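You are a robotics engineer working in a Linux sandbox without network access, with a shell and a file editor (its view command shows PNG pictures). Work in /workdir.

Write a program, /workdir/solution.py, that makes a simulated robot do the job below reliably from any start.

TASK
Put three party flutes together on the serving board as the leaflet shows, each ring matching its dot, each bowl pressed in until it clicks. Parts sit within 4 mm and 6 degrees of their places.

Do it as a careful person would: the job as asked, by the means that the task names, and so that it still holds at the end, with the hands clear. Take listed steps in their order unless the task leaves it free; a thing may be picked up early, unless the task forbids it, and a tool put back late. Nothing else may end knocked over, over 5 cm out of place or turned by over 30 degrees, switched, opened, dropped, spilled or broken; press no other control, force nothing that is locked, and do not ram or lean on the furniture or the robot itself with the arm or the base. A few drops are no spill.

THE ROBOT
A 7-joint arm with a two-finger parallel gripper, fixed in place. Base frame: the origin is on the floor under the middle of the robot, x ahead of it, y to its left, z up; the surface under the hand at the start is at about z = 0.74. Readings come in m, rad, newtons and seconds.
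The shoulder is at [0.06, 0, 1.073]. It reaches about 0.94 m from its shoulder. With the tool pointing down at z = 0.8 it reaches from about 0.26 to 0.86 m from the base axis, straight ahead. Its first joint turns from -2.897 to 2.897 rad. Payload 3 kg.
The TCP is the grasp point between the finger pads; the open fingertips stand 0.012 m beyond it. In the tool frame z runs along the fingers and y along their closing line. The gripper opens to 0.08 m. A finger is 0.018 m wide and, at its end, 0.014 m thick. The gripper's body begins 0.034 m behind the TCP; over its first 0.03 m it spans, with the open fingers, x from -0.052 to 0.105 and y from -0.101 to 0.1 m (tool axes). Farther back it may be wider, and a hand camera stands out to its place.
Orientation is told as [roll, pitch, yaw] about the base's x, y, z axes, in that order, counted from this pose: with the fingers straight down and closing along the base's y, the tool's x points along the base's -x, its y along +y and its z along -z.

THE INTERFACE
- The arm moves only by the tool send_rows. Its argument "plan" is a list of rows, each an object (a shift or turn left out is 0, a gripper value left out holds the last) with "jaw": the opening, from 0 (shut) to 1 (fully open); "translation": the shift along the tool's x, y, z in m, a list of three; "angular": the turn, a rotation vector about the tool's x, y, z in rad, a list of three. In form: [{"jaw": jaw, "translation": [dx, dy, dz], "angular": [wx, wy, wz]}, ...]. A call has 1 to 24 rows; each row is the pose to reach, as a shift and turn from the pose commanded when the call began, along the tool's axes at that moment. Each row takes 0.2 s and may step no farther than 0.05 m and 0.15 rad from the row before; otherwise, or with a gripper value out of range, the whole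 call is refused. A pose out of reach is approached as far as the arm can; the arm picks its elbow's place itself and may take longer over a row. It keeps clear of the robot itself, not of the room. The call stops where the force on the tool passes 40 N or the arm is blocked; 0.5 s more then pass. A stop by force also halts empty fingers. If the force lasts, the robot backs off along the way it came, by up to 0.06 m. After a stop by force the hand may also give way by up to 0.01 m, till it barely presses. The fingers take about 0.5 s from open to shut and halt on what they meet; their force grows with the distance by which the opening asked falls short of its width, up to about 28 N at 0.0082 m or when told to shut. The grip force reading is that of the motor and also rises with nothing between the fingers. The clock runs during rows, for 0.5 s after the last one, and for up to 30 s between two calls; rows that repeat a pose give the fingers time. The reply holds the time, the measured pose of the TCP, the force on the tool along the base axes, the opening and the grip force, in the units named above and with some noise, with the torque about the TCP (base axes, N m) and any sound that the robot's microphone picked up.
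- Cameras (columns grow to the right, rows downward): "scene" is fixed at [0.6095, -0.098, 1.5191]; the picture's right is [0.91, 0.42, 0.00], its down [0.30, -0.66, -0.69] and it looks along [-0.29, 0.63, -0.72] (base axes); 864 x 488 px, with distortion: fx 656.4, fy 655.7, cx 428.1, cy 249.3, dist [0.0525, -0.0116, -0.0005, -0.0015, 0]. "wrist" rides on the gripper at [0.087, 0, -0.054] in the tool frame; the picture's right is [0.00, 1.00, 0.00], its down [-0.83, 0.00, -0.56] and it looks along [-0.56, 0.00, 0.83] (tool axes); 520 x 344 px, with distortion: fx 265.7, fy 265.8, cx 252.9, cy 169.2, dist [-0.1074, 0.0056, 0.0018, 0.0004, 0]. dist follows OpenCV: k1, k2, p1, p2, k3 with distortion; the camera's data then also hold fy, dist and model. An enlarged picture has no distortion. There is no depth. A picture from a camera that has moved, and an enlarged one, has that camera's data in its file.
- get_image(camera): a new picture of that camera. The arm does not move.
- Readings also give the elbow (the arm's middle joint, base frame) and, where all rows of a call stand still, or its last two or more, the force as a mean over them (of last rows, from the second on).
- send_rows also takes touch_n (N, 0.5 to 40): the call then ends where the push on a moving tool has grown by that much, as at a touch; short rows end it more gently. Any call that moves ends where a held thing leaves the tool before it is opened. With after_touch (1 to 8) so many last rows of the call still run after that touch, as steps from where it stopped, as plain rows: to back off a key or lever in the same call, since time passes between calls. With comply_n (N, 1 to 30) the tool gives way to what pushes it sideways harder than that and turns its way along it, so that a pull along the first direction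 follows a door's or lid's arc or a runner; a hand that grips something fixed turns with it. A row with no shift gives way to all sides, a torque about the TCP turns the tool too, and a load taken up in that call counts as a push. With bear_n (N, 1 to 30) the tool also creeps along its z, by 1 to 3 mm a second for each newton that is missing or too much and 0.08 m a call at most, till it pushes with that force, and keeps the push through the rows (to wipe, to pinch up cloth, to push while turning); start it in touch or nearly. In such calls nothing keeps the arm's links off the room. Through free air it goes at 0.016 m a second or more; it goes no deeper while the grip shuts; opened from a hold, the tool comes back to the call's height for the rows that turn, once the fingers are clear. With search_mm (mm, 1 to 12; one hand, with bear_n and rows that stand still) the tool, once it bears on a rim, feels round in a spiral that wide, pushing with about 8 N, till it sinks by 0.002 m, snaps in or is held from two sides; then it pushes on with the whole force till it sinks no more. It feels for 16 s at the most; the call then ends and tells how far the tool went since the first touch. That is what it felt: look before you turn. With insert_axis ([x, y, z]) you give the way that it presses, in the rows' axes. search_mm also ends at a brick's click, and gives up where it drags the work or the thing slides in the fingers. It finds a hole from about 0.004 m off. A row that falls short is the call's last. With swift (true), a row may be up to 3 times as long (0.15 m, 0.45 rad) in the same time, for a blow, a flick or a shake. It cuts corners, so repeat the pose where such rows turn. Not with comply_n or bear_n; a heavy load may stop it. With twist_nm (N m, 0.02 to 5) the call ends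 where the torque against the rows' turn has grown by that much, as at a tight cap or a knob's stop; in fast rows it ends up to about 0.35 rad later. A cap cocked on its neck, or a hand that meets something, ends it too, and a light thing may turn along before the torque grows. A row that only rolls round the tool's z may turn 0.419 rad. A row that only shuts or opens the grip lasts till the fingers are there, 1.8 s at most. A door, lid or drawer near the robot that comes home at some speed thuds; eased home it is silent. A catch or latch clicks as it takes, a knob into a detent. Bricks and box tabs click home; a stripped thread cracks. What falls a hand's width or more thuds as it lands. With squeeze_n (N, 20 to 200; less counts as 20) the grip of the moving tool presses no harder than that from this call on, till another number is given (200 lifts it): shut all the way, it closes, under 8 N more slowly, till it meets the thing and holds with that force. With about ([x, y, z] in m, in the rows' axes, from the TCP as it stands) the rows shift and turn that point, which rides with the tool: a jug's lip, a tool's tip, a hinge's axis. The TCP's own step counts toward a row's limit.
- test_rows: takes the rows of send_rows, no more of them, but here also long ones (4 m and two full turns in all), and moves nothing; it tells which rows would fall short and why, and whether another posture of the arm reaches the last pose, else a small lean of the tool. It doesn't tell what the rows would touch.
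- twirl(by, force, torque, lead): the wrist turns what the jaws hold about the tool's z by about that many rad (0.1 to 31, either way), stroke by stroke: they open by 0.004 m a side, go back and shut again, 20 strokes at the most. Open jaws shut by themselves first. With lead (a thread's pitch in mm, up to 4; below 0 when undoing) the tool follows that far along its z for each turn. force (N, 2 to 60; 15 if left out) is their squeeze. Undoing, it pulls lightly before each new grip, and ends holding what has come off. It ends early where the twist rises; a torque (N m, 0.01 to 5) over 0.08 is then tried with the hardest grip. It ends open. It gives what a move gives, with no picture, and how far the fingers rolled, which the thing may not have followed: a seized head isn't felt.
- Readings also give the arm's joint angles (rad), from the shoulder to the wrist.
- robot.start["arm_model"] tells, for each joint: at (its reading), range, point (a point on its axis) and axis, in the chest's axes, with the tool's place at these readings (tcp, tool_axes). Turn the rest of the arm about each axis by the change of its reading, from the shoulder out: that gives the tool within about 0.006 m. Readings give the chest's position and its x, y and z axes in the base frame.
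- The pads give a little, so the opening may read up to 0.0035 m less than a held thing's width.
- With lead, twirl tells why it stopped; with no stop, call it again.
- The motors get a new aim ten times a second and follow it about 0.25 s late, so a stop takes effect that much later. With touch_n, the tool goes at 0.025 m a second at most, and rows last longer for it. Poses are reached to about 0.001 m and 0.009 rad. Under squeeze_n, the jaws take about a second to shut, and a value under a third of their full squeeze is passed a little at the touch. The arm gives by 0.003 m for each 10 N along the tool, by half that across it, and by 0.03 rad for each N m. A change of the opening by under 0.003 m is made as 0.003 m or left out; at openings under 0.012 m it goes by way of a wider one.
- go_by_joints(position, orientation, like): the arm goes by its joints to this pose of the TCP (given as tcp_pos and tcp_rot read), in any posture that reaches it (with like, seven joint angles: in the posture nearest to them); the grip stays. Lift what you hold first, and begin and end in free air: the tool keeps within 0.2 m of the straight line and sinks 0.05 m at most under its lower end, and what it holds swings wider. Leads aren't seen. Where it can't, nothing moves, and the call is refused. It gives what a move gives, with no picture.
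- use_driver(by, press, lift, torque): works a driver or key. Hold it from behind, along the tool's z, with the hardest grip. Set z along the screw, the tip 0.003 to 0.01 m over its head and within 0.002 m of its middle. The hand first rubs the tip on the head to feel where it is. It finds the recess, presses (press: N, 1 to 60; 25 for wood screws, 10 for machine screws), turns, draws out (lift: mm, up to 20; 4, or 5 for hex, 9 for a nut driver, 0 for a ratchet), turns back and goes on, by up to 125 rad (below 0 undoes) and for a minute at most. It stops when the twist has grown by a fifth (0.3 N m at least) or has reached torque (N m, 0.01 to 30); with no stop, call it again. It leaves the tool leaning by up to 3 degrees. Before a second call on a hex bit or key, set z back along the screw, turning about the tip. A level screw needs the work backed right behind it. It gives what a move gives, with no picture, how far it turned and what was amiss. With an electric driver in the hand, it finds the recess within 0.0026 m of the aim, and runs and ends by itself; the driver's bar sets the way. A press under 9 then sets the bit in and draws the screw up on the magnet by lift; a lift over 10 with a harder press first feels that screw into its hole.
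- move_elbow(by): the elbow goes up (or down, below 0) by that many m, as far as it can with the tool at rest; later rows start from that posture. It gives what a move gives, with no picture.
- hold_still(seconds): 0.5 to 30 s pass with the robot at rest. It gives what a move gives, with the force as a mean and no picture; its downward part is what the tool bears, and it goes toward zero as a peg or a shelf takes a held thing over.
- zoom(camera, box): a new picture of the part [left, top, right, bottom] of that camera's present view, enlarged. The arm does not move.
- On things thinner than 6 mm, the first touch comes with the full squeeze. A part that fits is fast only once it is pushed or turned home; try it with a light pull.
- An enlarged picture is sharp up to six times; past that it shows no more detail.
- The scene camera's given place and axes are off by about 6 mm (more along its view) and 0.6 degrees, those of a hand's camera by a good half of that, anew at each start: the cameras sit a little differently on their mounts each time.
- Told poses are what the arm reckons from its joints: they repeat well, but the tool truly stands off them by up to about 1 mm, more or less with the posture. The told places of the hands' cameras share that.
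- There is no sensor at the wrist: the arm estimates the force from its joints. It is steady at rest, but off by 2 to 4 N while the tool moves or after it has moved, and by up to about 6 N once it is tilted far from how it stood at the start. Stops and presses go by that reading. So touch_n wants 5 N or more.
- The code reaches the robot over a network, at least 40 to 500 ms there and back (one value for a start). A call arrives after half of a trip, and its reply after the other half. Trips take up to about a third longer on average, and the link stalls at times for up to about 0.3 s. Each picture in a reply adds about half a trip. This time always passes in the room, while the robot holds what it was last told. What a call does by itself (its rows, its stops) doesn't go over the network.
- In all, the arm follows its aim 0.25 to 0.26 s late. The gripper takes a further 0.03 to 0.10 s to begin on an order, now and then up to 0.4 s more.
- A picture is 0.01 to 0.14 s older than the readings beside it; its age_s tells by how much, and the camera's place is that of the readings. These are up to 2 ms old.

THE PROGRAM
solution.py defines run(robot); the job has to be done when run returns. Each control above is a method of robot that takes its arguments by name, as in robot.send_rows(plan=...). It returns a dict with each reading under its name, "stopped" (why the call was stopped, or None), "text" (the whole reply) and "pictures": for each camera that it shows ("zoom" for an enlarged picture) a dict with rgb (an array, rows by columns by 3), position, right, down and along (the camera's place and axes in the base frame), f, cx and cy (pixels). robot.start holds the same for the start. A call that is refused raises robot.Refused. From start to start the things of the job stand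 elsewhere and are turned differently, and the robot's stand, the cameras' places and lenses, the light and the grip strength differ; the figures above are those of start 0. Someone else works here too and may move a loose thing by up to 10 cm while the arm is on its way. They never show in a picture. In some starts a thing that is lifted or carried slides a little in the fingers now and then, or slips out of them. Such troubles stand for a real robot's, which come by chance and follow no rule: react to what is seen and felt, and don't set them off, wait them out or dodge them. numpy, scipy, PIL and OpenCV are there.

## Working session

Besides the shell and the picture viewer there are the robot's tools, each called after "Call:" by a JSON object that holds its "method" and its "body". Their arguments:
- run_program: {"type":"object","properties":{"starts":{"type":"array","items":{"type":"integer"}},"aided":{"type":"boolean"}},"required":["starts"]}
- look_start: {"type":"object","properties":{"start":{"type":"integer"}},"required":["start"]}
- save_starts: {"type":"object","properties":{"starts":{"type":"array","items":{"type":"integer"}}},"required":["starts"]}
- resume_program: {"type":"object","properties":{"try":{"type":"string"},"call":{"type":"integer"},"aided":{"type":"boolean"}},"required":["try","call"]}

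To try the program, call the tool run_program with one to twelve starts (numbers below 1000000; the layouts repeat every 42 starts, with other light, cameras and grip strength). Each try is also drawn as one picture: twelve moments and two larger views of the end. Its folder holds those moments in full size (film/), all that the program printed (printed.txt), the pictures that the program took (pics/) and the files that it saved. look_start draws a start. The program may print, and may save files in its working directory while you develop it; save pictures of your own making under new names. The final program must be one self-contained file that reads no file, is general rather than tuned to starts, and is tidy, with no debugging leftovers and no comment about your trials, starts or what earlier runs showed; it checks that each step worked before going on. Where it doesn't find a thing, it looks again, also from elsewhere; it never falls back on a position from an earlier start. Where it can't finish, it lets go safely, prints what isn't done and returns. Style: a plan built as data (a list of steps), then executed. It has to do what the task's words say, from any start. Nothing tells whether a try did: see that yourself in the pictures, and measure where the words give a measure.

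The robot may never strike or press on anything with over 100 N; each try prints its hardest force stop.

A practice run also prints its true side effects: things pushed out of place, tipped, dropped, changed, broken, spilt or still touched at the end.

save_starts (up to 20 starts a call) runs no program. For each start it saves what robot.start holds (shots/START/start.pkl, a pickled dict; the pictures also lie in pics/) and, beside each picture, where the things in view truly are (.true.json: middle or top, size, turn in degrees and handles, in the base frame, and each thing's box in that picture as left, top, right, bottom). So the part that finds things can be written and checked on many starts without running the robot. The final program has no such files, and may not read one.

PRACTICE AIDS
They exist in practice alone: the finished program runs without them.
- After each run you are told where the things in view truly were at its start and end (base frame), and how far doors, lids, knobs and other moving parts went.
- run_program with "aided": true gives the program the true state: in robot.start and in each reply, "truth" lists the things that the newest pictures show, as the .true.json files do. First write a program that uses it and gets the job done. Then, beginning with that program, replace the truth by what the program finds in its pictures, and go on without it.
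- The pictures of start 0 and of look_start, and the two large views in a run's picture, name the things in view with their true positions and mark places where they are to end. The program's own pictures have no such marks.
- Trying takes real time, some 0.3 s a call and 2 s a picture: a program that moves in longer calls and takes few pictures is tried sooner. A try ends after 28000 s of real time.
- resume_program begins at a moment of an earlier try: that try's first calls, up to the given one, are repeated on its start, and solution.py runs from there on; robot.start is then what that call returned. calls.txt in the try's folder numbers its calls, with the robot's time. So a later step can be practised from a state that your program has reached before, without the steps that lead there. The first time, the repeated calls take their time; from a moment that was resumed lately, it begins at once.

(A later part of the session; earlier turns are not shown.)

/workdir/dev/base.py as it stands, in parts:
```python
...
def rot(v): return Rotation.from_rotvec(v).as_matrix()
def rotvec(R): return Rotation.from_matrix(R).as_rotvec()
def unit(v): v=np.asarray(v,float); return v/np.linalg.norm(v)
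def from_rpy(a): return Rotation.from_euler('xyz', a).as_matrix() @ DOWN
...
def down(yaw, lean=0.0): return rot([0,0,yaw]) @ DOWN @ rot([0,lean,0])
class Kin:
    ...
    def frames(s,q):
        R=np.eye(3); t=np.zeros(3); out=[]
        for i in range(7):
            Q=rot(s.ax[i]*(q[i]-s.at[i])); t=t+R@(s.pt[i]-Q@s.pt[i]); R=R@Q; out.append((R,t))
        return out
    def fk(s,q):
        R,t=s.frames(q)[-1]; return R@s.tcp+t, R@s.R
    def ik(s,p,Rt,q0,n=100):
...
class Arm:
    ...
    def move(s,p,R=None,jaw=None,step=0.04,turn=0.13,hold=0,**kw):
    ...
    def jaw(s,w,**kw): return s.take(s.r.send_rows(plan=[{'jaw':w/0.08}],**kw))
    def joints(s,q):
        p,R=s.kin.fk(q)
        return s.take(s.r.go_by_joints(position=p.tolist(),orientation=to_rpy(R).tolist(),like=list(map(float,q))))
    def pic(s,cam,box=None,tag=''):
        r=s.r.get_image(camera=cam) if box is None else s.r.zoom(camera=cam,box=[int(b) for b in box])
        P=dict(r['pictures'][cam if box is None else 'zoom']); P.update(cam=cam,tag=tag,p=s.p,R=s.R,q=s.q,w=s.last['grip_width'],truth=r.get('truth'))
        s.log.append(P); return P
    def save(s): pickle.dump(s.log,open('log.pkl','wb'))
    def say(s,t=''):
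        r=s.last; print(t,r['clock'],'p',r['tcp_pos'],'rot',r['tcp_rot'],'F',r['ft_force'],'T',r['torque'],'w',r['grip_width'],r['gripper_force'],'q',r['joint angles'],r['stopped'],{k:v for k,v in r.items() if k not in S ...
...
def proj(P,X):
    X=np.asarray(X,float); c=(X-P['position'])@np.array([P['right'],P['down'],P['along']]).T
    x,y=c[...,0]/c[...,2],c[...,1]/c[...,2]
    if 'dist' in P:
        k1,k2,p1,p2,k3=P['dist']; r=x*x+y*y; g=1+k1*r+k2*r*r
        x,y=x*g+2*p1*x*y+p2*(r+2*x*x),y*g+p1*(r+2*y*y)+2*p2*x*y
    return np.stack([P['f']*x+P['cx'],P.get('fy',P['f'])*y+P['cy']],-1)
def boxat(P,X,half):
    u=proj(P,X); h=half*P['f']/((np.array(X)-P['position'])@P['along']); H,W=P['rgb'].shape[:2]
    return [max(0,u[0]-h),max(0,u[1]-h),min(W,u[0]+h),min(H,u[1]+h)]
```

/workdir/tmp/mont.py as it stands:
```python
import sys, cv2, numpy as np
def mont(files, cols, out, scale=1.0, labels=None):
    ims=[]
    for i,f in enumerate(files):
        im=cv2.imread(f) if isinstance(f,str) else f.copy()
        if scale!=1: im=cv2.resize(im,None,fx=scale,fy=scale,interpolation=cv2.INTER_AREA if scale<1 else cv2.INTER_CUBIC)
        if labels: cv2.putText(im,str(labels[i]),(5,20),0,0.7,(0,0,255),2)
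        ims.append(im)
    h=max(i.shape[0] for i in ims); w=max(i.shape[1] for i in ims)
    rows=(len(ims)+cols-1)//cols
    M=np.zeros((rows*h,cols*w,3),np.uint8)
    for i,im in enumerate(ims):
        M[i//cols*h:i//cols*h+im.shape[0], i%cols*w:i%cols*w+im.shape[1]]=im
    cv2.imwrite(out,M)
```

View /workdir/tmp/m1.png

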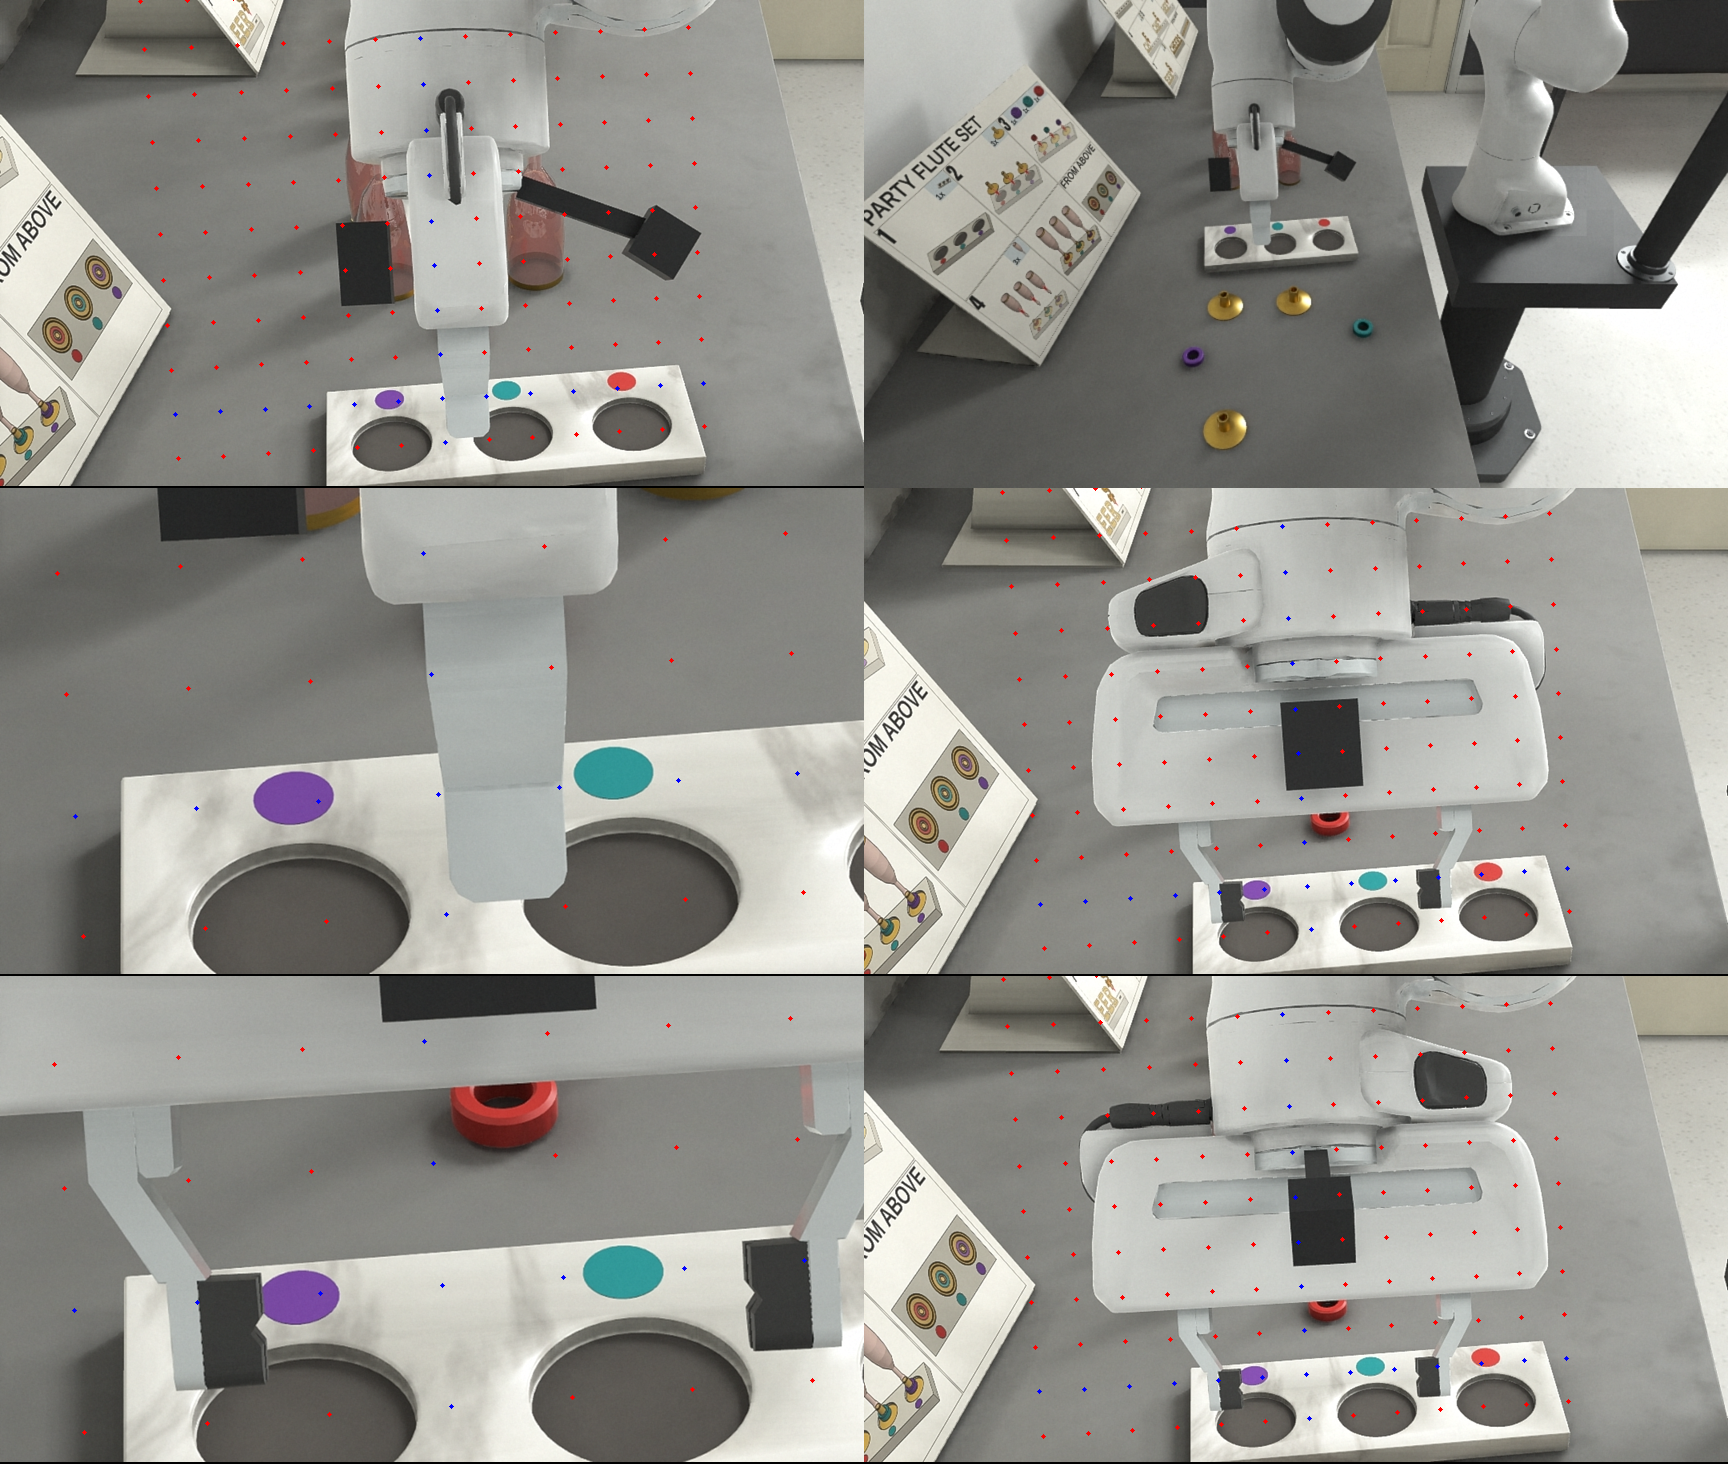

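```bash
cd /workdir; cat > dev/e2.py <<'E'
CAMP=np.array([0.087,0,-0.054])
def run(robot):
    A=Arm(robot); T=robot.start['truth']
    get=lambda n:[np.array(t['centre']) for t in T if n in t['name']]
    def wview(P0=robot.start['pictures']['wrist'],p0=np.array(robot.start['tcp_pos']),R0=from_rpy(robot.start['tcp_rot'])):
        Q=A.R@R0.T; P=dict(P0); P['position']=A.p+Q@(P0['position']-p0)
        for k in ('right','down','along'): P[k]=Q@P0[k]
        return P
    def look(X,yaw,elev,dist,half,tag):
        R=down(yaw,-(np.radians(90-elev)-np.arctan2(0.5627,0.8267)))
        al=R@[-0.5627,0,0.8267]
        A.move(X-al*dist-R@CAMP,R); A.say(tag)
        A.pic('wrist',boxat(wview(),X,half) if half else None,tag)
    b=get('board')[0]+[0,0,0.009]
    look(b,0.2,90,0.25,0.1,'board')
    f=get('foot')[1]
    A.move(f+[0,0,0.15],down(0))
    look(f,0,90,0.16,0.032,'foottop'); A.pic('wrist',boxat(wview(),f,0.012),'foottop')
    A.move(A.p+[0,0,0.1])
    r=get('teal')[0]
    look(r,0,90,0.16,0.02,'ringtop')
    A.move(A.p+[0,0,0.1],down(0))
    look(f+[0,0,0.1],0.9,8,0.16,0.025,'x')
    look(f,0.9,8,0.16,0.025,'footside')
    A.move(A.p+[0,0,0.2]); A.move([0.62,0.1,1.0],down(0))
    w=get('bowl')[2]
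    look(w+[0,0,0.15],-1.2,0,0.16,0.025,'x')
    look(w,-1.2,0,0.16,0.085,'bowlside')
    look(w+[0,0,0.055],-1.2,0,0.16,0.028,'bowlpin')
    A.save()
E
cat dev/base.py dev/e2.py > solution.py
```

```text
(no output)
```

Call:
{"method": "run_program", "body": {"starts": [16], "aided": true}}

```text
start 16: the program ran to its end; ended at 34 s after 22 calls; force stops 0; side effects: none; picture: runs/008_start16/film.png
truly, at the start (base frame, m): serving board middle [0.58, 0.131, 0.749], turned 101.0 degrees; flute foot middle [0.473, 0.44, 0.756], turned -171.0 degrees; red marker ring middle [0.506, 0.314, 0.745], turned -173.0 degrees; flute foot middle [0.687, 0.455, 0.756], turned -112.0 degrees; teal marker ring middle [0.725, 0.237, 0.745], turned 110.0 degrees; flute foot middle [0.615, 0.343, 0.756], turned 40.0 degrees; purple marker ring middle [0.613, -0.059, 0.745], turned 50.0 degrees; flute bowl middle [0.429, 0.028, 0.816], turned -69.0 degrees; flute bowl middle [0.511, -0.104, 0.816], turned -69.0 degrees; flute bowl middle [0.69, -0.085, 0.816], turned -61.0 degrees; flute leaflet middle [0.918, 0.126, 0.873], turned -93.0 degrees
truly, at the end (base frame, m): serving board middle [0.58, 0.131, 0.749], turned 101.0 degrees; flute foot middle [0.473, 0.44, 0.756], turned -171.0 degrees; red marker ring middle [0.506, 0.314, 0.745], turned -173.0 degrees; flute foot middle [0.7, 0.369, 0.756], turned -109.0 degrees; teal marker ring middle [0.725, 0.237, 0.745], turned 110.0 degrees; flute foot middle [0.615, 0.343, 0.756], turned 40.0 degrees; purple marker ring middle [0.613, -0.059, 0.745], turned 50.0 degrees; flute bowl middle [0.429, 0.028, 0.816], turned -69.0 degrees; flute bowl middle [0.511, -0.104, 0.816], turned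 -69.0 degrees; flute bowl middle [0.69, -0.085, 0.816], turned -61.0 degrees; flute leaflet middle [0.918, 0.126, 0.873], turned -93.0 degrees; e-shaped letter middle [0.64, -0.374, 0.794], turned -90.0 degrees; s-shaped letter middle [0.64, -0.45, 0.794], turned 90.0 degrees
board 1.7 p [0.6213, 0.1397, 0.9145] rot [0.002, 0.597, 0.205] F [-0.3, 0.5, -0.6] T [0.0, 0.12, 0.08] w 0.0801 0.1 q [0.157, 0.646, 0.101, 1.508, -0.03, 1.587, 0.061] None {}
foottop 6.7 p [0.6971, 0.4534, 0.8858] rot [-0.001, 0.141, -0.003] F [1.0, 0.2, 0.3] T [0.0, 0.12, 0.08] w 0.0801 0.1 q [0.562, 1.251, 0.122, 0.517, -0.038, 1.492, 0.614] None {'out of reach, approached as far as the arm can': 'row 2 (row 2: the arm is stretched; short by 0.015 m and 0.105 rad)'}
ringtop 10.3 p [0.703, 0.4203, 0.9125] rot [0.002, 0.206, -0.004] F [-0.5, -0.9, -1.2] T [0.06, 0.03, -0.02] w 0.0801 0.0 q [0.517, 1.243, 0.122, 0.456, -0.003, 1.618, 0.569] None {'out of reach, approached as far as the arm can': 'row 2 (row 2: the arm is stretched; short by 0.036 m and 0.07 rad)'}
x 15.6 p [0.65, 0.4078, 0.9073] rot [-0.007, -0.841, 0.909] F [1.1, -1.1, 2.5] T [0.02, -0.15, 0.62] w 0.0801 0.0 q [0.045, 0.717, 0.532, 2.007, -0.293, -0.264, -0.265] None {}
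footside 17.7 p [0.6496, 0.4086, 0.8066] rot [0.003, -0.832, 0.896] F [0.8, -1.7, 0.3] T [0.09, 0.0, 0.38] w 0.0801 0.1 q [0.147, 0.941, 0.424, 1.901, -0.286, -0.384, -0.312] None {}
x 28.9 p [0.6651, -0.0232, 1.0077] rot [0.008, -0.975, -1.204] F [1.4, 1.3, 1.4] T [0.13, 0.13, 0.18] w 0.0801 0.1 q [1.431, 0.934, -1.421, 2.182, -0.075, 0.541, 1.48] None {}
bowlside 31.8 p [0.6663, -0.0234, 0.8576] rot [-0.005, -0.972, -1.197] F [2.4, 1.9, -0.4] T [-0.06, 0.11, 0.0] w 0.0801 0.0 q [1.257, 1.136, -1.145, 2.14, 0.014, 0.393, 1.634] None {}
bowlpin 33.6 p [0.6655, -0.0228, 0.9129] rot [-0.005, -0.971, -1.197] F [3.0, 2.3, 0.6] T [0.01, 0.2, -0.18] w 0.0801 0.0 q [1.321, 1.052, -1.241, 2.173, -0.012, 0.442, 1.571] None {}
```

```bash
cd /workdir; python3 -c "
import sys,glob; sys.path.insert(0,'tmp')
from mont import mont
f=sorted(glob.glob('runs/008_start16/pics/*zoom*.png'))
mont([f[0],f[5],f[6]],2,'tmp/m1.png',1.5)
"
```

```text
(no output)
```

View /workdir/tmp/m1.png

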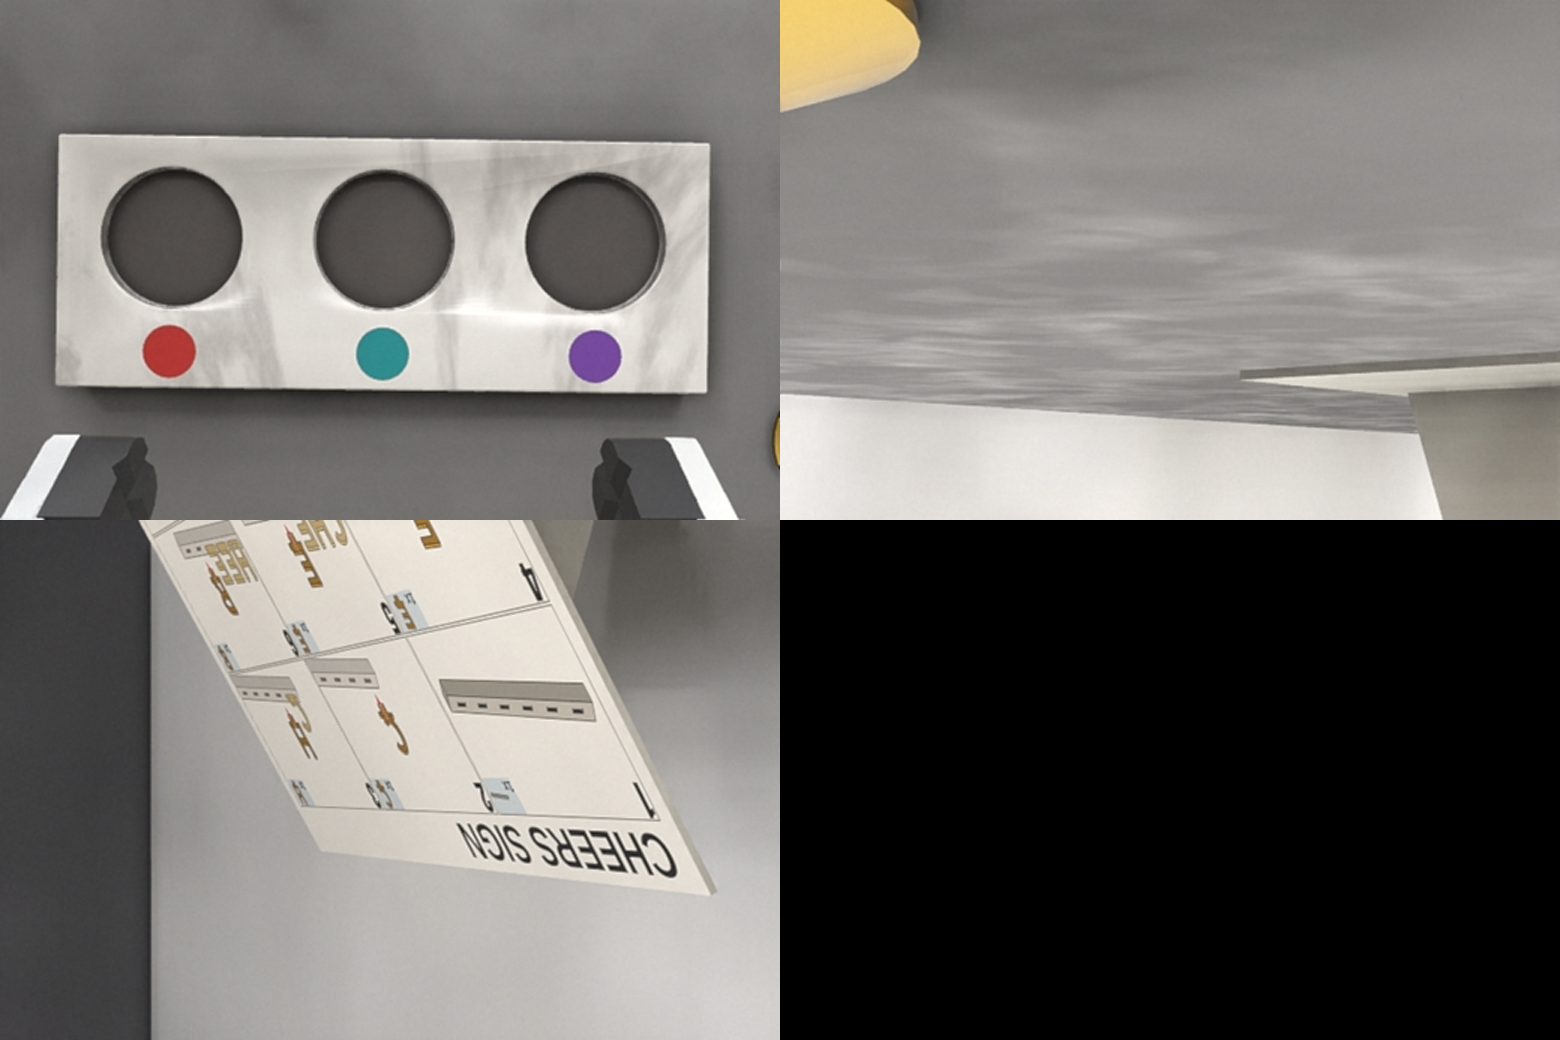

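```bash
cd /workdir; cat > tmp/v2.py <<'E'
import sys; sys.path[:0]=['dev','tmp']
from base import *; from mont import mont
L=pickle.load(open('runs/008_start16/log.pkl','rb'))
def ortho(P,o,ex,ey,xr,yr,s,grid):
    xs=np.arange(xr[0],xr[1],s); ys=np.arange(yr[1],yr[0],-s)
    X=o+xs[None,:,None]*ex+ys[:,None,None]*ey
    u=proj(P,X).astype(np.float32)
    im=cv2.remap(P['rgb'][...,::-1].copy(),u[...,0],u[...,1],cv2.INTER_CUBIC)
    for y in np.arange(np.ceil(yr[0]/grid)*grid,yr[1],grid):
        r=int(round((yr[1]-y)/s)); cv2.putText(im,f'{y*1000:.0f}',(0,r+4),0,0.4,(0,0,255),1)
        for x in np.arange(np.ceil(xr[0]/grid)*grid,xr[1],grid):
            cv2.circle(im,(int(round((x-xr[0])/s)),r),1,(255,0,0) if abs(x)>1e-6 else (0,0,255),-1)
    return im
if __name__=='__main__':
    ims=[]
    for P in L:
        o=np.array([0.69,-0.085,0.74]); v=o-P['position']; v[2]=0; v=unit(v); ex=np.cross(v,[0,0,1])
        if P['tag']=='bowlside': ims.append(ortho(P,o,ex,np.array([0,0,1]),(-0.04,0.04),(-0.012,0.16),0.00018,0.005))
        if P['tag']=='bowlpin': ims.append(ortho(P,o,ex,np.array([0,0,1]),(-0.022,0.022),(0.1,0.157),0.00006,0.002))
    cv2.imwrite('tmp/m1.png',np.hstack([i[:940] for i in ims]))
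E
python3 tmp/v2.py
```

```text
(no output)
```

View /workdir/tmp/m1.png

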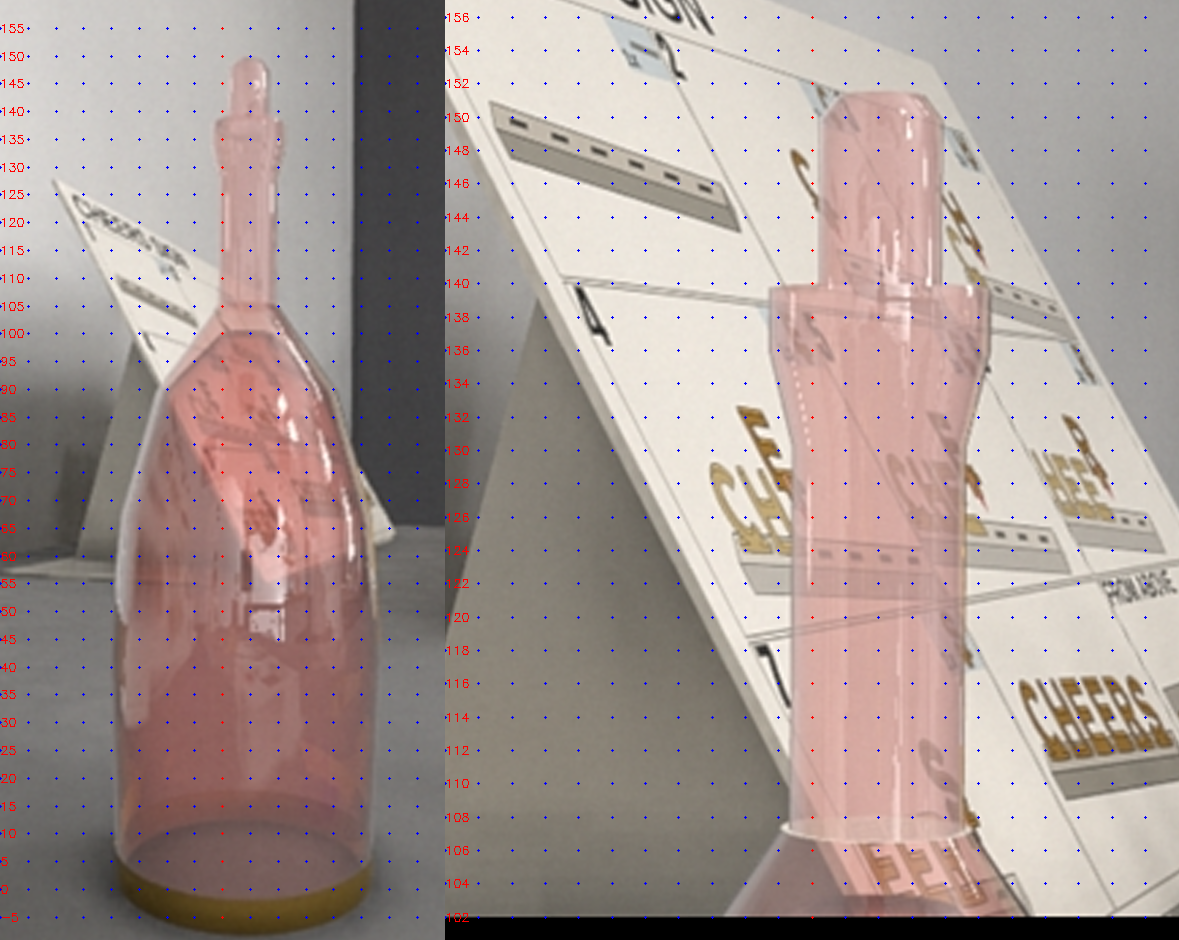

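```bash
cd /workdir; cat >> dev/base.py <<'E'
def turns(axis, angles):
    return Rotation.from_rotvec(np.multiply.outer(np.ravel(angles), axis)).as_matrix()
def apply(R, v): return np.einsum('...ij,...j->...i', R, v)
def angle_about(axis, a, b):
    return np.arctan2(np.cross(a, b) @ axis, (a * b).sum(-1) - (a @ axis) * (b @ axis))
def two_turns(u, v, a, b, sign):
    """turn(u,x) turn(v,y) a = b"""
    c = u @ v; n = np.cross(u, v)
    al = (b @ u - c * (a @ v)) / (1 - c * c); be = (a @ v - c * (b @ u)) / (1 - c * c)
    g2 = ((a * a).sum(-1) - al ** 2 - be ** 2 - 2 * al * be * c) / (n @ n)
    m = al[:, None] * u + be[:, None] * v + (sign * np.sqrt(np.maximum(g2, 0)))[:, None] * n
    return angle_about(u, m, b), angle_about(v, a, m), g2 > 0
def postures(s, p, R, n=80):
    q7, s56, s12 = (g.ravel() for g in np.meshgrid(np.linspace(s.lo[6], s.hi[6], n), [-1, 1], [-1, 1]))
    ax, pt = s.ax, s.pt; S, E, W = pt[0], pt[3], pt[4]
    R7 = R @ s.R.T; R6 = R7 @ turns(ax[6], s.at[6] - q7)
    w = p + R7 @ (pt[6] - s.tcp) + R6 @ (W - pt[6])
    a, b = W - E, S - E
    c = (a @ a + b @ b - ((w - S) ** 2).sum(1)) / (2 * np.linalg.norm(a) * np.linalg.norm(b))
    d4 = angle_about(ax[3], a, b) - np.arccos(np.clip(c, -1, 1))
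    d5, d6, ok = two_turns(ax[4], ax[5], apply(R6.transpose(0, 2, 1), S - w), turns(ax[3], -d4) @ b - a, s56)
    R3 = R6 @ turns(ax[5], -d6) @ turns(ax[4], -d5) @ turns(ax[3], -d4)
    d1, d2, _ = two_turns(ax[0], ax[1], ax[2], R3 @ ax[2], s12)
    d3 = angle_about(ax[2], ax[3], turns(ax[1], -d2) @ turns(ax[0], -d1) @ R3 @ ax[3])
    q = s.at + np.stack([d1, d2, d3, d4, d5, d6, q7 - s.at[6]], 1)
    mid = (s.lo + s.hi) / 2; q = (q - mid + np.pi) % (2 * np.pi) - np.pi + mid
    return q[ok & (np.abs(c) < 1) & (np.minimum(q - s.lo, s.hi - q).min(1) > 0.02)]
def level(az, up):
    z=np.array([np.cos(az),np.sin(az),0]); x=np.array([0,0,1.0 if up else -1.0]); return np.array([x,np.cross(z,x),z]).T
E
cat > tmp/k1.py <<'E'
import sys; sys.path[:0]=['dev','tmp']
from base import *
np.set_printoptions(precision=3,suppress=True,linewidth=200)
K=Kin(pickle.load(open('shots/16/start.pkl','rb')))
def track(q,q2):
    p0,R0=K.fk(q); p1,R1=K.fk(q2)
    for t in np.linspace(0,1,40): q=K.ik(p0+t*(p1-p0),R0@rot(t*rotvec(R0.T@R1)),q)
    print(q,np.array(q2),p1)
track([1.431, 0.934, -1.421, 2.182, -0.075, 0.541, 1.48],[1.257, 1.136, -1.145, 2.14, 0.014, 0.393, 1.634])
track([0.045, 0.717, 0.532, 2.007, -0.293, -0.264, -0.265],[0.147, 0.941, 0.424, 1.901, -0.286, -0.384, -0.312])
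track(K.at,[0.157, 0.646, 0.101, 1.508, -0.03, 1.587, 0.061])
for up,z in ((1,0.80),(0,0.866)):
  for r in (0.35,0.42,0.5,0.6,0.7,0.8,0.87):
    s=''
    for az in range(-180,180,20):
        Q=postures(K,np.array([r,0,z]),level(np.radians(az),up))
        if len(Q):
            assert np.abs(K.fk(Q[0])[0]-[r,0,z]).max()<0.002
            wz=np.array([(lambda R,t:(R@K.pt[4]+t)[2])(*K.frames(q)[4]) for q in Q]); Q=Q[wz>0.85]
        s+=f"{np.minimum(Q-K.lo,K.hi-Q).min(1).max():5.2f}" if len(Q) else '   - '
    print(up,f'{r:.2f}',s)
print('      ',''.join(f'{a:5d}' for a in range(-180,180,20)))
E
python3 tmp/k1.py
```

```text
[ 1.255  1.132 -1.144  2.14   0.005  0.393  1.64 ] [ 1.257  1.136 -1.145  2.14   0.014  0.393  1.634] [ 0.667 -0.023  0.858]
[ 0.146  0.941  0.426  1.901 -0.282 -0.384 -0.317] [ 0.147  0.941  0.424  1.901 -0.286 -0.384 -0.312] [0.65  0.408 0.806]
[ 0.159  0.646  0.099  1.508 -0.029  1.587  0.06 ] [ 0.157  0.646  0.101  1.508 -0.03   1.587  0.061] [0.622 0.139 0.914]
1 0.35  0.89 0.90 0.93 0.87 0.73 0.56 0.37 0.21 0.15 0.10 0.14 0.23 0.37 0.57 0.72 0.86 0.93 0.90
1 0.42  0.75 0.78 0.83 0.90 0.88 0.68 0.49 0.33 0.28 0.20 0.29 0.34 0.48 0.69 0.88 0.90 0.83 0.78
1 0.50  0.53 0.57 0.66 0.77 0.87 0.87 0.65 0.51 0.44 0.36 0.45 0.51 0.64 0.86 0.87 0.77 0.66 0.57
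1 0.60    -    -  0.22 0.53 0.71 0.83 0.91 0.76 0.65 0.38 0.63 0.75 0.91 0.81 0.71 0.53 0.22   - 
1 0.70    -    -    -    -  0.43 0.62 0.77 0.81 0.56 0.29 0.58 0.81 0.81 0.66 0.44   -    -    - 
1 0.80    -    -    -    -    -  0.29 0.60 0.71 0.55 0.24 0.53 0.71 0.60 0.35   -    -    -    - 
1 0.87    -    -    -    -    -    -  0.36 0.56 0.52 0.21 0.49 0.56 0.34   -    -    -    -    - 
0 0.35  0.87 0.84 0.80 0.76 0.65 0.45 0.24 0.06   -  0.03   -  0.06 0.24 0.43 0.58 0.72 0.85 0.93
0 0.42  0.80 0.75 0.72 0.65 0.58 0.43 0.36 0.19 0.19 0.13 0.08 0.19 0.36 0.58 0.74 0.92 0.93 0.87
0 0.50  0.65 0.61 0.58 0.51 0.36 0.22 0.29 0.41 0.37 0.27 0.25 0.39 0.53 0.75 0.96 0.92 0.82 0.72
0 0.60    -    -  0.14 0.14 0.14 0.08 0.14 0.58 0.59 0.30 0.36 0.63 0.80 0.94 0.87 0.70 0.47   - 
0 0.70    -    -    -    -  0.11 0.07   -  0.43 0.54 0.21 0.37 0.72 0.94 0.78 0.61   -    -    - 
0 0.80    -    -    -    -    -  0.07   -  0.22 0.55 0.17 0.43 0.84 0.76 0.52   -    -    -    - 
0 0.87    -    -    -    -    -    -  0.04   -  0.57 0.16 0.51 0.72 0.52   -    -    -    -    - 
        -180 -160 -140 -120 -100  -80  -60  -40  -20    0   20   40   60   80  100  120  140  160
```

```bash
cd /workdir; cat >> dev/base.py <<'E'
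CAMP=np.array([0.087,0,-0.054]); Z=np.array([0,0,1.0])
def wview(A):
    st=A.r.start; P0=st['pictures']['wrist']; Q=A.R@from_rpy(st['tcp_rot']).T; P=dict(P0); P['position']=A.p+Q@(P0['position']-st['tcp_pos'])
    for k in ('right','down','along'): P[k]=Q@P0[k]
    return P
def look(A,X,yaw,elev,dist,half,tag):
    R=down(yaw,-(np.radians(90-elev)-np.arctan2(0.5627,0.8267)))
    A.move(X-R@[-0.5627,0,0.8267]*dist-R@CAMP,R,hold=1)
    if tag: A.pic('wrist',boxat(wview(A),X,half) if half else None,tag)
def truth(A,n): return [t for t in A.pic('scene',None,'t')['truth'] if n in t['name']]
def best(A,p,R,f=lambda q:0):
    K=A.kin; Q=postures(K,p,R,200)
    wz=np.array([(lambda R,t:(R@K.pt[4]+t)[2])(*K.frames(q)[4]) for q in Q])
    c=-np.minimum(np.minimum(Q-K.lo,K.hi-Q).min(1),0.5)*5-np.minimum(wz-p[2],0.07)*100+0.3*np.linalg.norm(Q-A.q,axis=1)+np.array([f(q) for q in Q])
    return Q[c.argmin()]
E
cat > dev/e3.py <<'E'
def run(robot):
  A=Arm(robot)
  try:
    S=robot.start['pictures']['scene']
    B=truth(A,'board')[0]; b=np.array(B['centre'])+[0,0,0.009]; Rb=rot([0,0,np.radians(B['yaw'])])
    rec=b+Rb@[-0.088,0.0105,0]
    for yaw,el,d in ((-0.2,80,0.28),(-0.2,56,0.17),(1.3,60,0.26),(2.9,56,0.18),(2.9,85,0.2)):
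        look(A,b,yaw,el,d,0,'cal')
    A.move(A.p+0.1*Z,down(1.2))
    f=np.array(truth(A,'foot')[2]['centre'])
    look(A,f,0.4,90,0.16,0.032,'foottop'); A.pic('wrist',boxat(wview(A),f,0.012),'foottop')
    look(A,f+0.1*Z,1.2,15,0.16,0.025,'');look(A,f,1.2,15,0.16,0.025,'footside')
    A.move(A.p+0.1*Z); 
    f=np.array(truth(A,'foot')[2]['centre']); f[2]=0.74
    R=down(-0.2)
    A.move(f+0.08*Z,R); A.move(f+0.07*Z,R,jaw=0.6); A.pic('wrist',None,'foot_pre')
    A.move(f+0.026*Z,R); A.say('at foot'); A.jaw(0,squeeze_n=20); A.say('grip'); A.pic('wrist',None,'foot_grip')
    A.move(f+0.08*Z,R); A.say('lift')
    A.move(rec+0.06*Z,R); A.move(rec+0.032*Z,R);A.move(rec+0.031*Z,R); A.say('hover'); A.pic('wrist',None,'foot_hover')
    r=A.move(rec+0.012*Z,R,step=0.002,touch_n=6); A.say('down'); print(r['text']); A.pic('wrist',None,'foot_down')
    A.jaw(0.04); A.move(A.p+0.06*Z); A.pic('wrist',None,'foot_done'); print(rec,truth(A,'foot'))
    g=np.array(truth(A,'purple')[0]['centre']); g[2]=0.74
    A.move(g+0.08*Z,down(0.9),jaw=0.7); R=down(0.9); A.move(g+0.06*Z,R); A.pic('wrist',None,'ring_pre'); A.pic('wrist',boxat(wview(A),g,0.022),'ring_pre')
    A.move(g+0.014*Z,R); A.say('at ring'); A.jaw(0,squeeze_n=20); A.say('grip'); A.pic('wrist',None,'ring_grip')
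    A.move(g+0.08*Z,R); A.say('lift')
    A.move(rec+0.06*Z,R); A.move(rec+0.046*Z,R); A.move(rec+0.045*Z,R); A.say('hover'); A.pic('wrist',None,'ring_hover')
    r=A.move(rec+0.01*Z,R,step=0.002,touch_n=6); A.say('down'); A.pic('wrist',None,'ring_down')
    A.jaw(0.05); A.move(A.p+0.06*Z); A.pic('wrist',None,'ring_done'); print(truth(A,'purple'))
    A.move(A.p+0.2*Z,jaw=1)
    w=np.array(truth(A,'bowl')[1]['centre']); w[2]=0.74+0.059
    R=level(0.75,1); pre=w-0.06*R[:,2]
    q=best(A,pre+0.2*Z,R); print(q); A.joints(q); A.say('joints'); print(A.last['text'])
    A.move(pre,R); A.move(pre,R);A.say('pre'); A.pic('wrist',None,'bowl_pre'); A.pic('scene',boxat(S,w,0.15),'bowl_pre')
    A.move(w,R,step=0.015); A.say('at bowl'); A.pic('wrist',None,'bowl_at')
    A.jaw(0,squeeze_n=200); A.say('grip'); A.pic('wrist',None,'bowl_grip')
    A.move(w+0.25*Z,R); A.say('lift')
    R=level(-0.22,0); top=rec+(0.026+0.093)*Z
    q=best(A,top+0.12*Z,R); print(q); A.joints(q); A.say('joints'); A.pic('wrist',None,'bowl_flip')
    A.move(top+0.01*Z,R); A.move(top+0.006*Z,R); A.say('hover'); A.pic('wrist',None,'bowl_hover'); A.pic('wrist',[130,0,380,165],'bowl_hover'); A.pic('scene',boxat(S,rec+0.03*Z,0.07),'bowl_hover'); print(truth(A,'bowl'))
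  finally: A.save()
E
cat dev/base.py dev/e3.py > solution.py
```

```text
(no output)
```

Call:
{"method": "run_program", "body": {"starts": [5], "aided": true}}

```text
start 5: the program crashed; ended at 73 s after 70 calls; force stops 0; side effects: flute bowl1 is still touched; picture: runs/009_start5/film.png
truly, at the start (base frame, m): serving board middle [0.42, 0.26, 0.749], turned 77.0 degrees; flute foot middle [0.754, 0.318, 0.756], turned 87.0 degrees; red marker ring middle [0.444, -0.275, 0.745], turned 173.0 degrees; flute foot middle [0.674, 0.201, 0.756], turned 16.0 degrees; teal marker ring middle [0.671, 0.111, 0.745], turned 162.0 degrees; flute foot middle [0.616, 0.307, 0.756], turned -30.0 degrees; purple marker ring middle [0.572, 0.057, 0.745], turned 50.0 degrees; flute bowl middle [0.505, -0.125, 0.816], turned -75.0 degrees; flute bowl middle [0.629, -0.205, 0.816], turned -51.0 degrees; flute bowl middle [0.69, 0.0, 0.816], turned -68.0 degrees
truly, at the end (base frame, m): serving board middle [0.42, 0.26, 0.749], turned 77.0 degrees; flute foot middle [0.754, 0.318, 0.756], turned 87.0 degrees; red marker ring middle [0.444, -0.275, 0.745], turned 173.0 degrees; flute foot middle [0.674, 0.201, 0.756], turned 16.0 degrees; teal marker ring middle [0.671, 0.111, 0.745], turned 162.0 degrees; flute foot middle [0.39, 0.176, 0.768], turned -28.0 degrees; purple marker ring middle [0.389, 0.176, 0.765], turned 50.0 degrees; flute bowl middle [0.505, -0.125, 0.816], turned -75.0 degrees; flute bowl middle [0.629, -0.205, 1.065], turned -51.0 degrees; flute bowl middle [0.69, 0.0, 0.816], turned -68.0 degrees; e-shaped letter middle [0.64, -0.424, 0.794], turned -90.0 degrees; s-shaped letter middle [0.64, -0.5, 0.794], turned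 90.0 degrees; flute leaflet middle [0.916, 0.026, 0.873], turned -91.0 degrees
yaw': 50.0, 'tilt': 0, 'foot_top_z': [0.76, 0.771]}]
[-0.23764691  0.46227277 -0.61243304  2.13543878  1.74144105  1.76819558
  0.63857819]
joints 65.0 p [0.585, -0.2462, 0.9989] rot [0.983, 1.571, -1.414] F [-2.5, 1.2, -0.5] T [-0.16, 0.37, -0.23] w 0.0799 0.0 q [-0.279, 0.447, -0.567, 2.138, 1.726, 1.745, 0.634] None {}
clock: 65.0
tcp_pos: [0.585, -0.2462, 0.9989]
tcp_rot: [0.983, 1.571, -1.414]
ft_force: [-2.5, 1.2, -0.5]
torque: [-0.16, 0.37, -0.23]
grip_width: 0.0799
gripper_force: 0.0
joint angles: [-0.279, 0.447, -0.567, 2.138, 1.726, 1.745, 0.634]
elbow: [0.2401, -0.0978, 1.328]
chest position: [-0.0002, 0.0001, 1.073]
chest axes: [[1.0, -0.0001, 0.0], [0.0001, 1.0, 0.0], [0.0, 0.0, 1.0]]
pre 67.3 p [0.5843, -0.2452, 0.7991] rot [0.681, 1.571, -1.707] F [-2.9, -0.3, 0.0] T [-0.22, 0.17, 0.01] w 0.0799 0.0 q [-0.398, 0.944, -0.435, 1.918, 1.834, 1.843, 0.389] None {}
at bowl 69.1 p [0.6296, -0.2053, 0.7993] rot [1.03, 1.571, -1.369] F [-5.2, -0.3, 1.0] T [-0.41, 0.29, -0.22] w 0.0799 0.1 q [-0.325, 0.934, -0.384, 1.908, 1.927, 1.761, 0.412] None {}
grip 70.8 p [0.6295, -0.2054, 0.7994] rot [0.93, 1.571, -1.466] F [-5.1, -0.2, 1.0] T [-0.41, 0.29, -0.22] w 0.044 29.2 q [-0.325, 0.934, -0.386, 1.908, 1.927, 1.761, 0.412] None {'mean force': [-5.1, -0.23, 1.04]}
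lift 72.9 p [0.6296, -0.2043, 1.0485] rot [-0.804, 1.571, 3.091] F [-3.7, 0.3, 1.2] T [-0.32, 0.33, -0.35] w 0.044 28.8 q [-0.218, 0.333, -0.496, 2.131, 1.768, 1.602, 0.73] None {}
[-0.22559514 -0.80019417  1.31091996  2.96581803 -1.6539629   0.73982511
 -3.38883487]
Traceback (most recent call last):
  File "solution.py", line 156, in run
    q=best(A,top+0.12*Z,R); print(q); A.joints(q); A.say('joints'); A.pic('wrist',None,'bowl_flip')
                                      ~~~~~~~~^^^
  File "solution.py", line 56, in joints
    return s.take(s.r.go_by_joints(position=p.tolist(),orientation=to_rpy(R).tolist(),like=list(map(float,q))))
                  ~~~~~~~~~~~~~~~~^^^^^^^^^^^^^^^^^^^^^^^^^^^^^^^^^^^^^^^^^^^^^^^^^^^^^^^^^^^^^^^^^^^^^^^^^^^^
Refused: it found no way there; nothing moved
```

```bash
cd /workdir; grep -E "^(at |grip|lift|hover|down|\[)" runs/009_start5/printed.txt | sed 's/ q \[[^]]*\]//' | cut -c1-330 | head -16; tail -3 runs/009_start5/calls.txt; cat > tmp/v3.py <<'E'
import sys; sys.path[:0]=['dev','tmp']
from base import *; from mont import mont
L=[P for P in pickle.load(open(sys.argv[1]+'/log.pkl','rb')) if P['tag']!='t' and P['cam']=='wrist']
mont([P['rgb'][...,::-1] for P in L],4,'tmp/m1.png',0.9,[P['tag'] for P in L])
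E
python3 tmp/v3.py runs/009_start5
```

```text
at foot 30.6 p [0.6163, 0.307, 0.7657] rot [0.0, 0.002, -0.199] F [1.3, 1.6, 1.1] T [-0.15, 0.04, 0.01] w 0.0481 0.1 None {}
grip 32.4 p [0.6162, 0.3072, 0.7657] rot [0.0, 0.002, -0.206] F [0.8, 1.4, 1.1] T [-0.12, -0.04, 0.02] w 0.0155 18.6 None {'mean force': [0.85, 1.38, 1.1]}
lift 33.5 p [0.6151, 0.3063, 0.8199] rot [0.004, 0.0, -0.197] F [-0.7, 0.5, -0.4] T [-0.05, 0.0, 0.0] w 0.0155 18.2 None {}
hover 37.2 p [0.3896, 0.1764, 0.7887] rot [0.004, -0.004, -0.197] F [0.2, 1.0, -0.6] T [0.04, -0.05, -0.07] w 0.0155 18.1 None {}
down 39.5 p [0.39, 0.1764, 0.7773] rot [-0.002, 0.0, -0.197] F [0.1, 1.7, -0.4] T [0.0, -0.02, 0.03] w 0.0155 18.3 stopped in row 9: the force on the tool changed by as much as was asked; the commanded pose now lies on the row's line, as far along as the tool got {'stopped in row 9': "the force on the tool changed by as much as 
grip_width: 0.0155
gripper_force: 18.3
[0.38997342 0.17661742 0.758     ] [{'name': 'flute foot', 'centre': [0.754, 0.318, 0.756], 'size': [0.057, 0.057, 0.032], 'yaw': 87.0, 'tilt': 0, 'foot_top_z': [0.74, 0.772]}, {'name': 'flute foot', 'centre': [0.674, 0.201, 0.756], 'size': [0.057, 0.057, 0.032], 'yaw': 16.0, 'tilt': 0, 'foot_top_z': [0.74, 0.772]}, {'name': 'fl
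at ring 46.6 p [0.5728, 0.0574, 0.7541] rot [0.002, -0.005, 0.904] F [-1.3, -1.9, -1.6] T [0.25, -0.13, -0.06] w 0.0555 0.1 None {}
grip 48.7 p [0.5729, 0.0577, 0.754] rot [0.002, -0.005, 0.904] F [-1.3, -2.1, -1.7] T [0.28, -0.13, -0.07] w 0.0303 16.9 None {'mean force': [-1.31, -2.11, -1.67]}
lift 49.8 p [0.5717, 0.0567, 0.8211] rot [-0.003, -0.002, 0.895] F [-0.6, 2.1, -3.3] T [-0.27, 0.03, -0.07] w 0.0303 18.1 None {}
hover 53.1 p [0.3893, 0.1769, 0.803] rot [0.002, -0.002, 0.893] F [2.5, 2.3, -1.7] T [-0.21, 0.27, -0.08] w 0.0303 18.0 None {}
down 57.2 p [0.3896, 0.1772, 0.774] rot [0.002, -0.002, 0.903] F [1.1, 1.2, -1.6] T [-0.02, 0.1, -0.07] w 0.0303 17.6 stopped in row 17: the force on the tool changed by as much as was asked; the commanded pose now lies on the row's line, as far along as the tool got {'stopped in row 17': "the force on the tool changed by as muc
[{'name': 'purple marker ring', 'centre': [0.389, 0.176, 0.765], 'size': [0.031, 0.031, 0.011], 'yaw': 50.0, 'tilt': 0, 'foot_top_z': [0.76, 0.771]}]
[-0.23764691  0.46227277 -0.61243304  2.13543878  1.74144105  1.76819558
grip_width: 0.0799
67 70.8 s send_rows
68 70.8 s get_image
69 72.9 s send_rows
```

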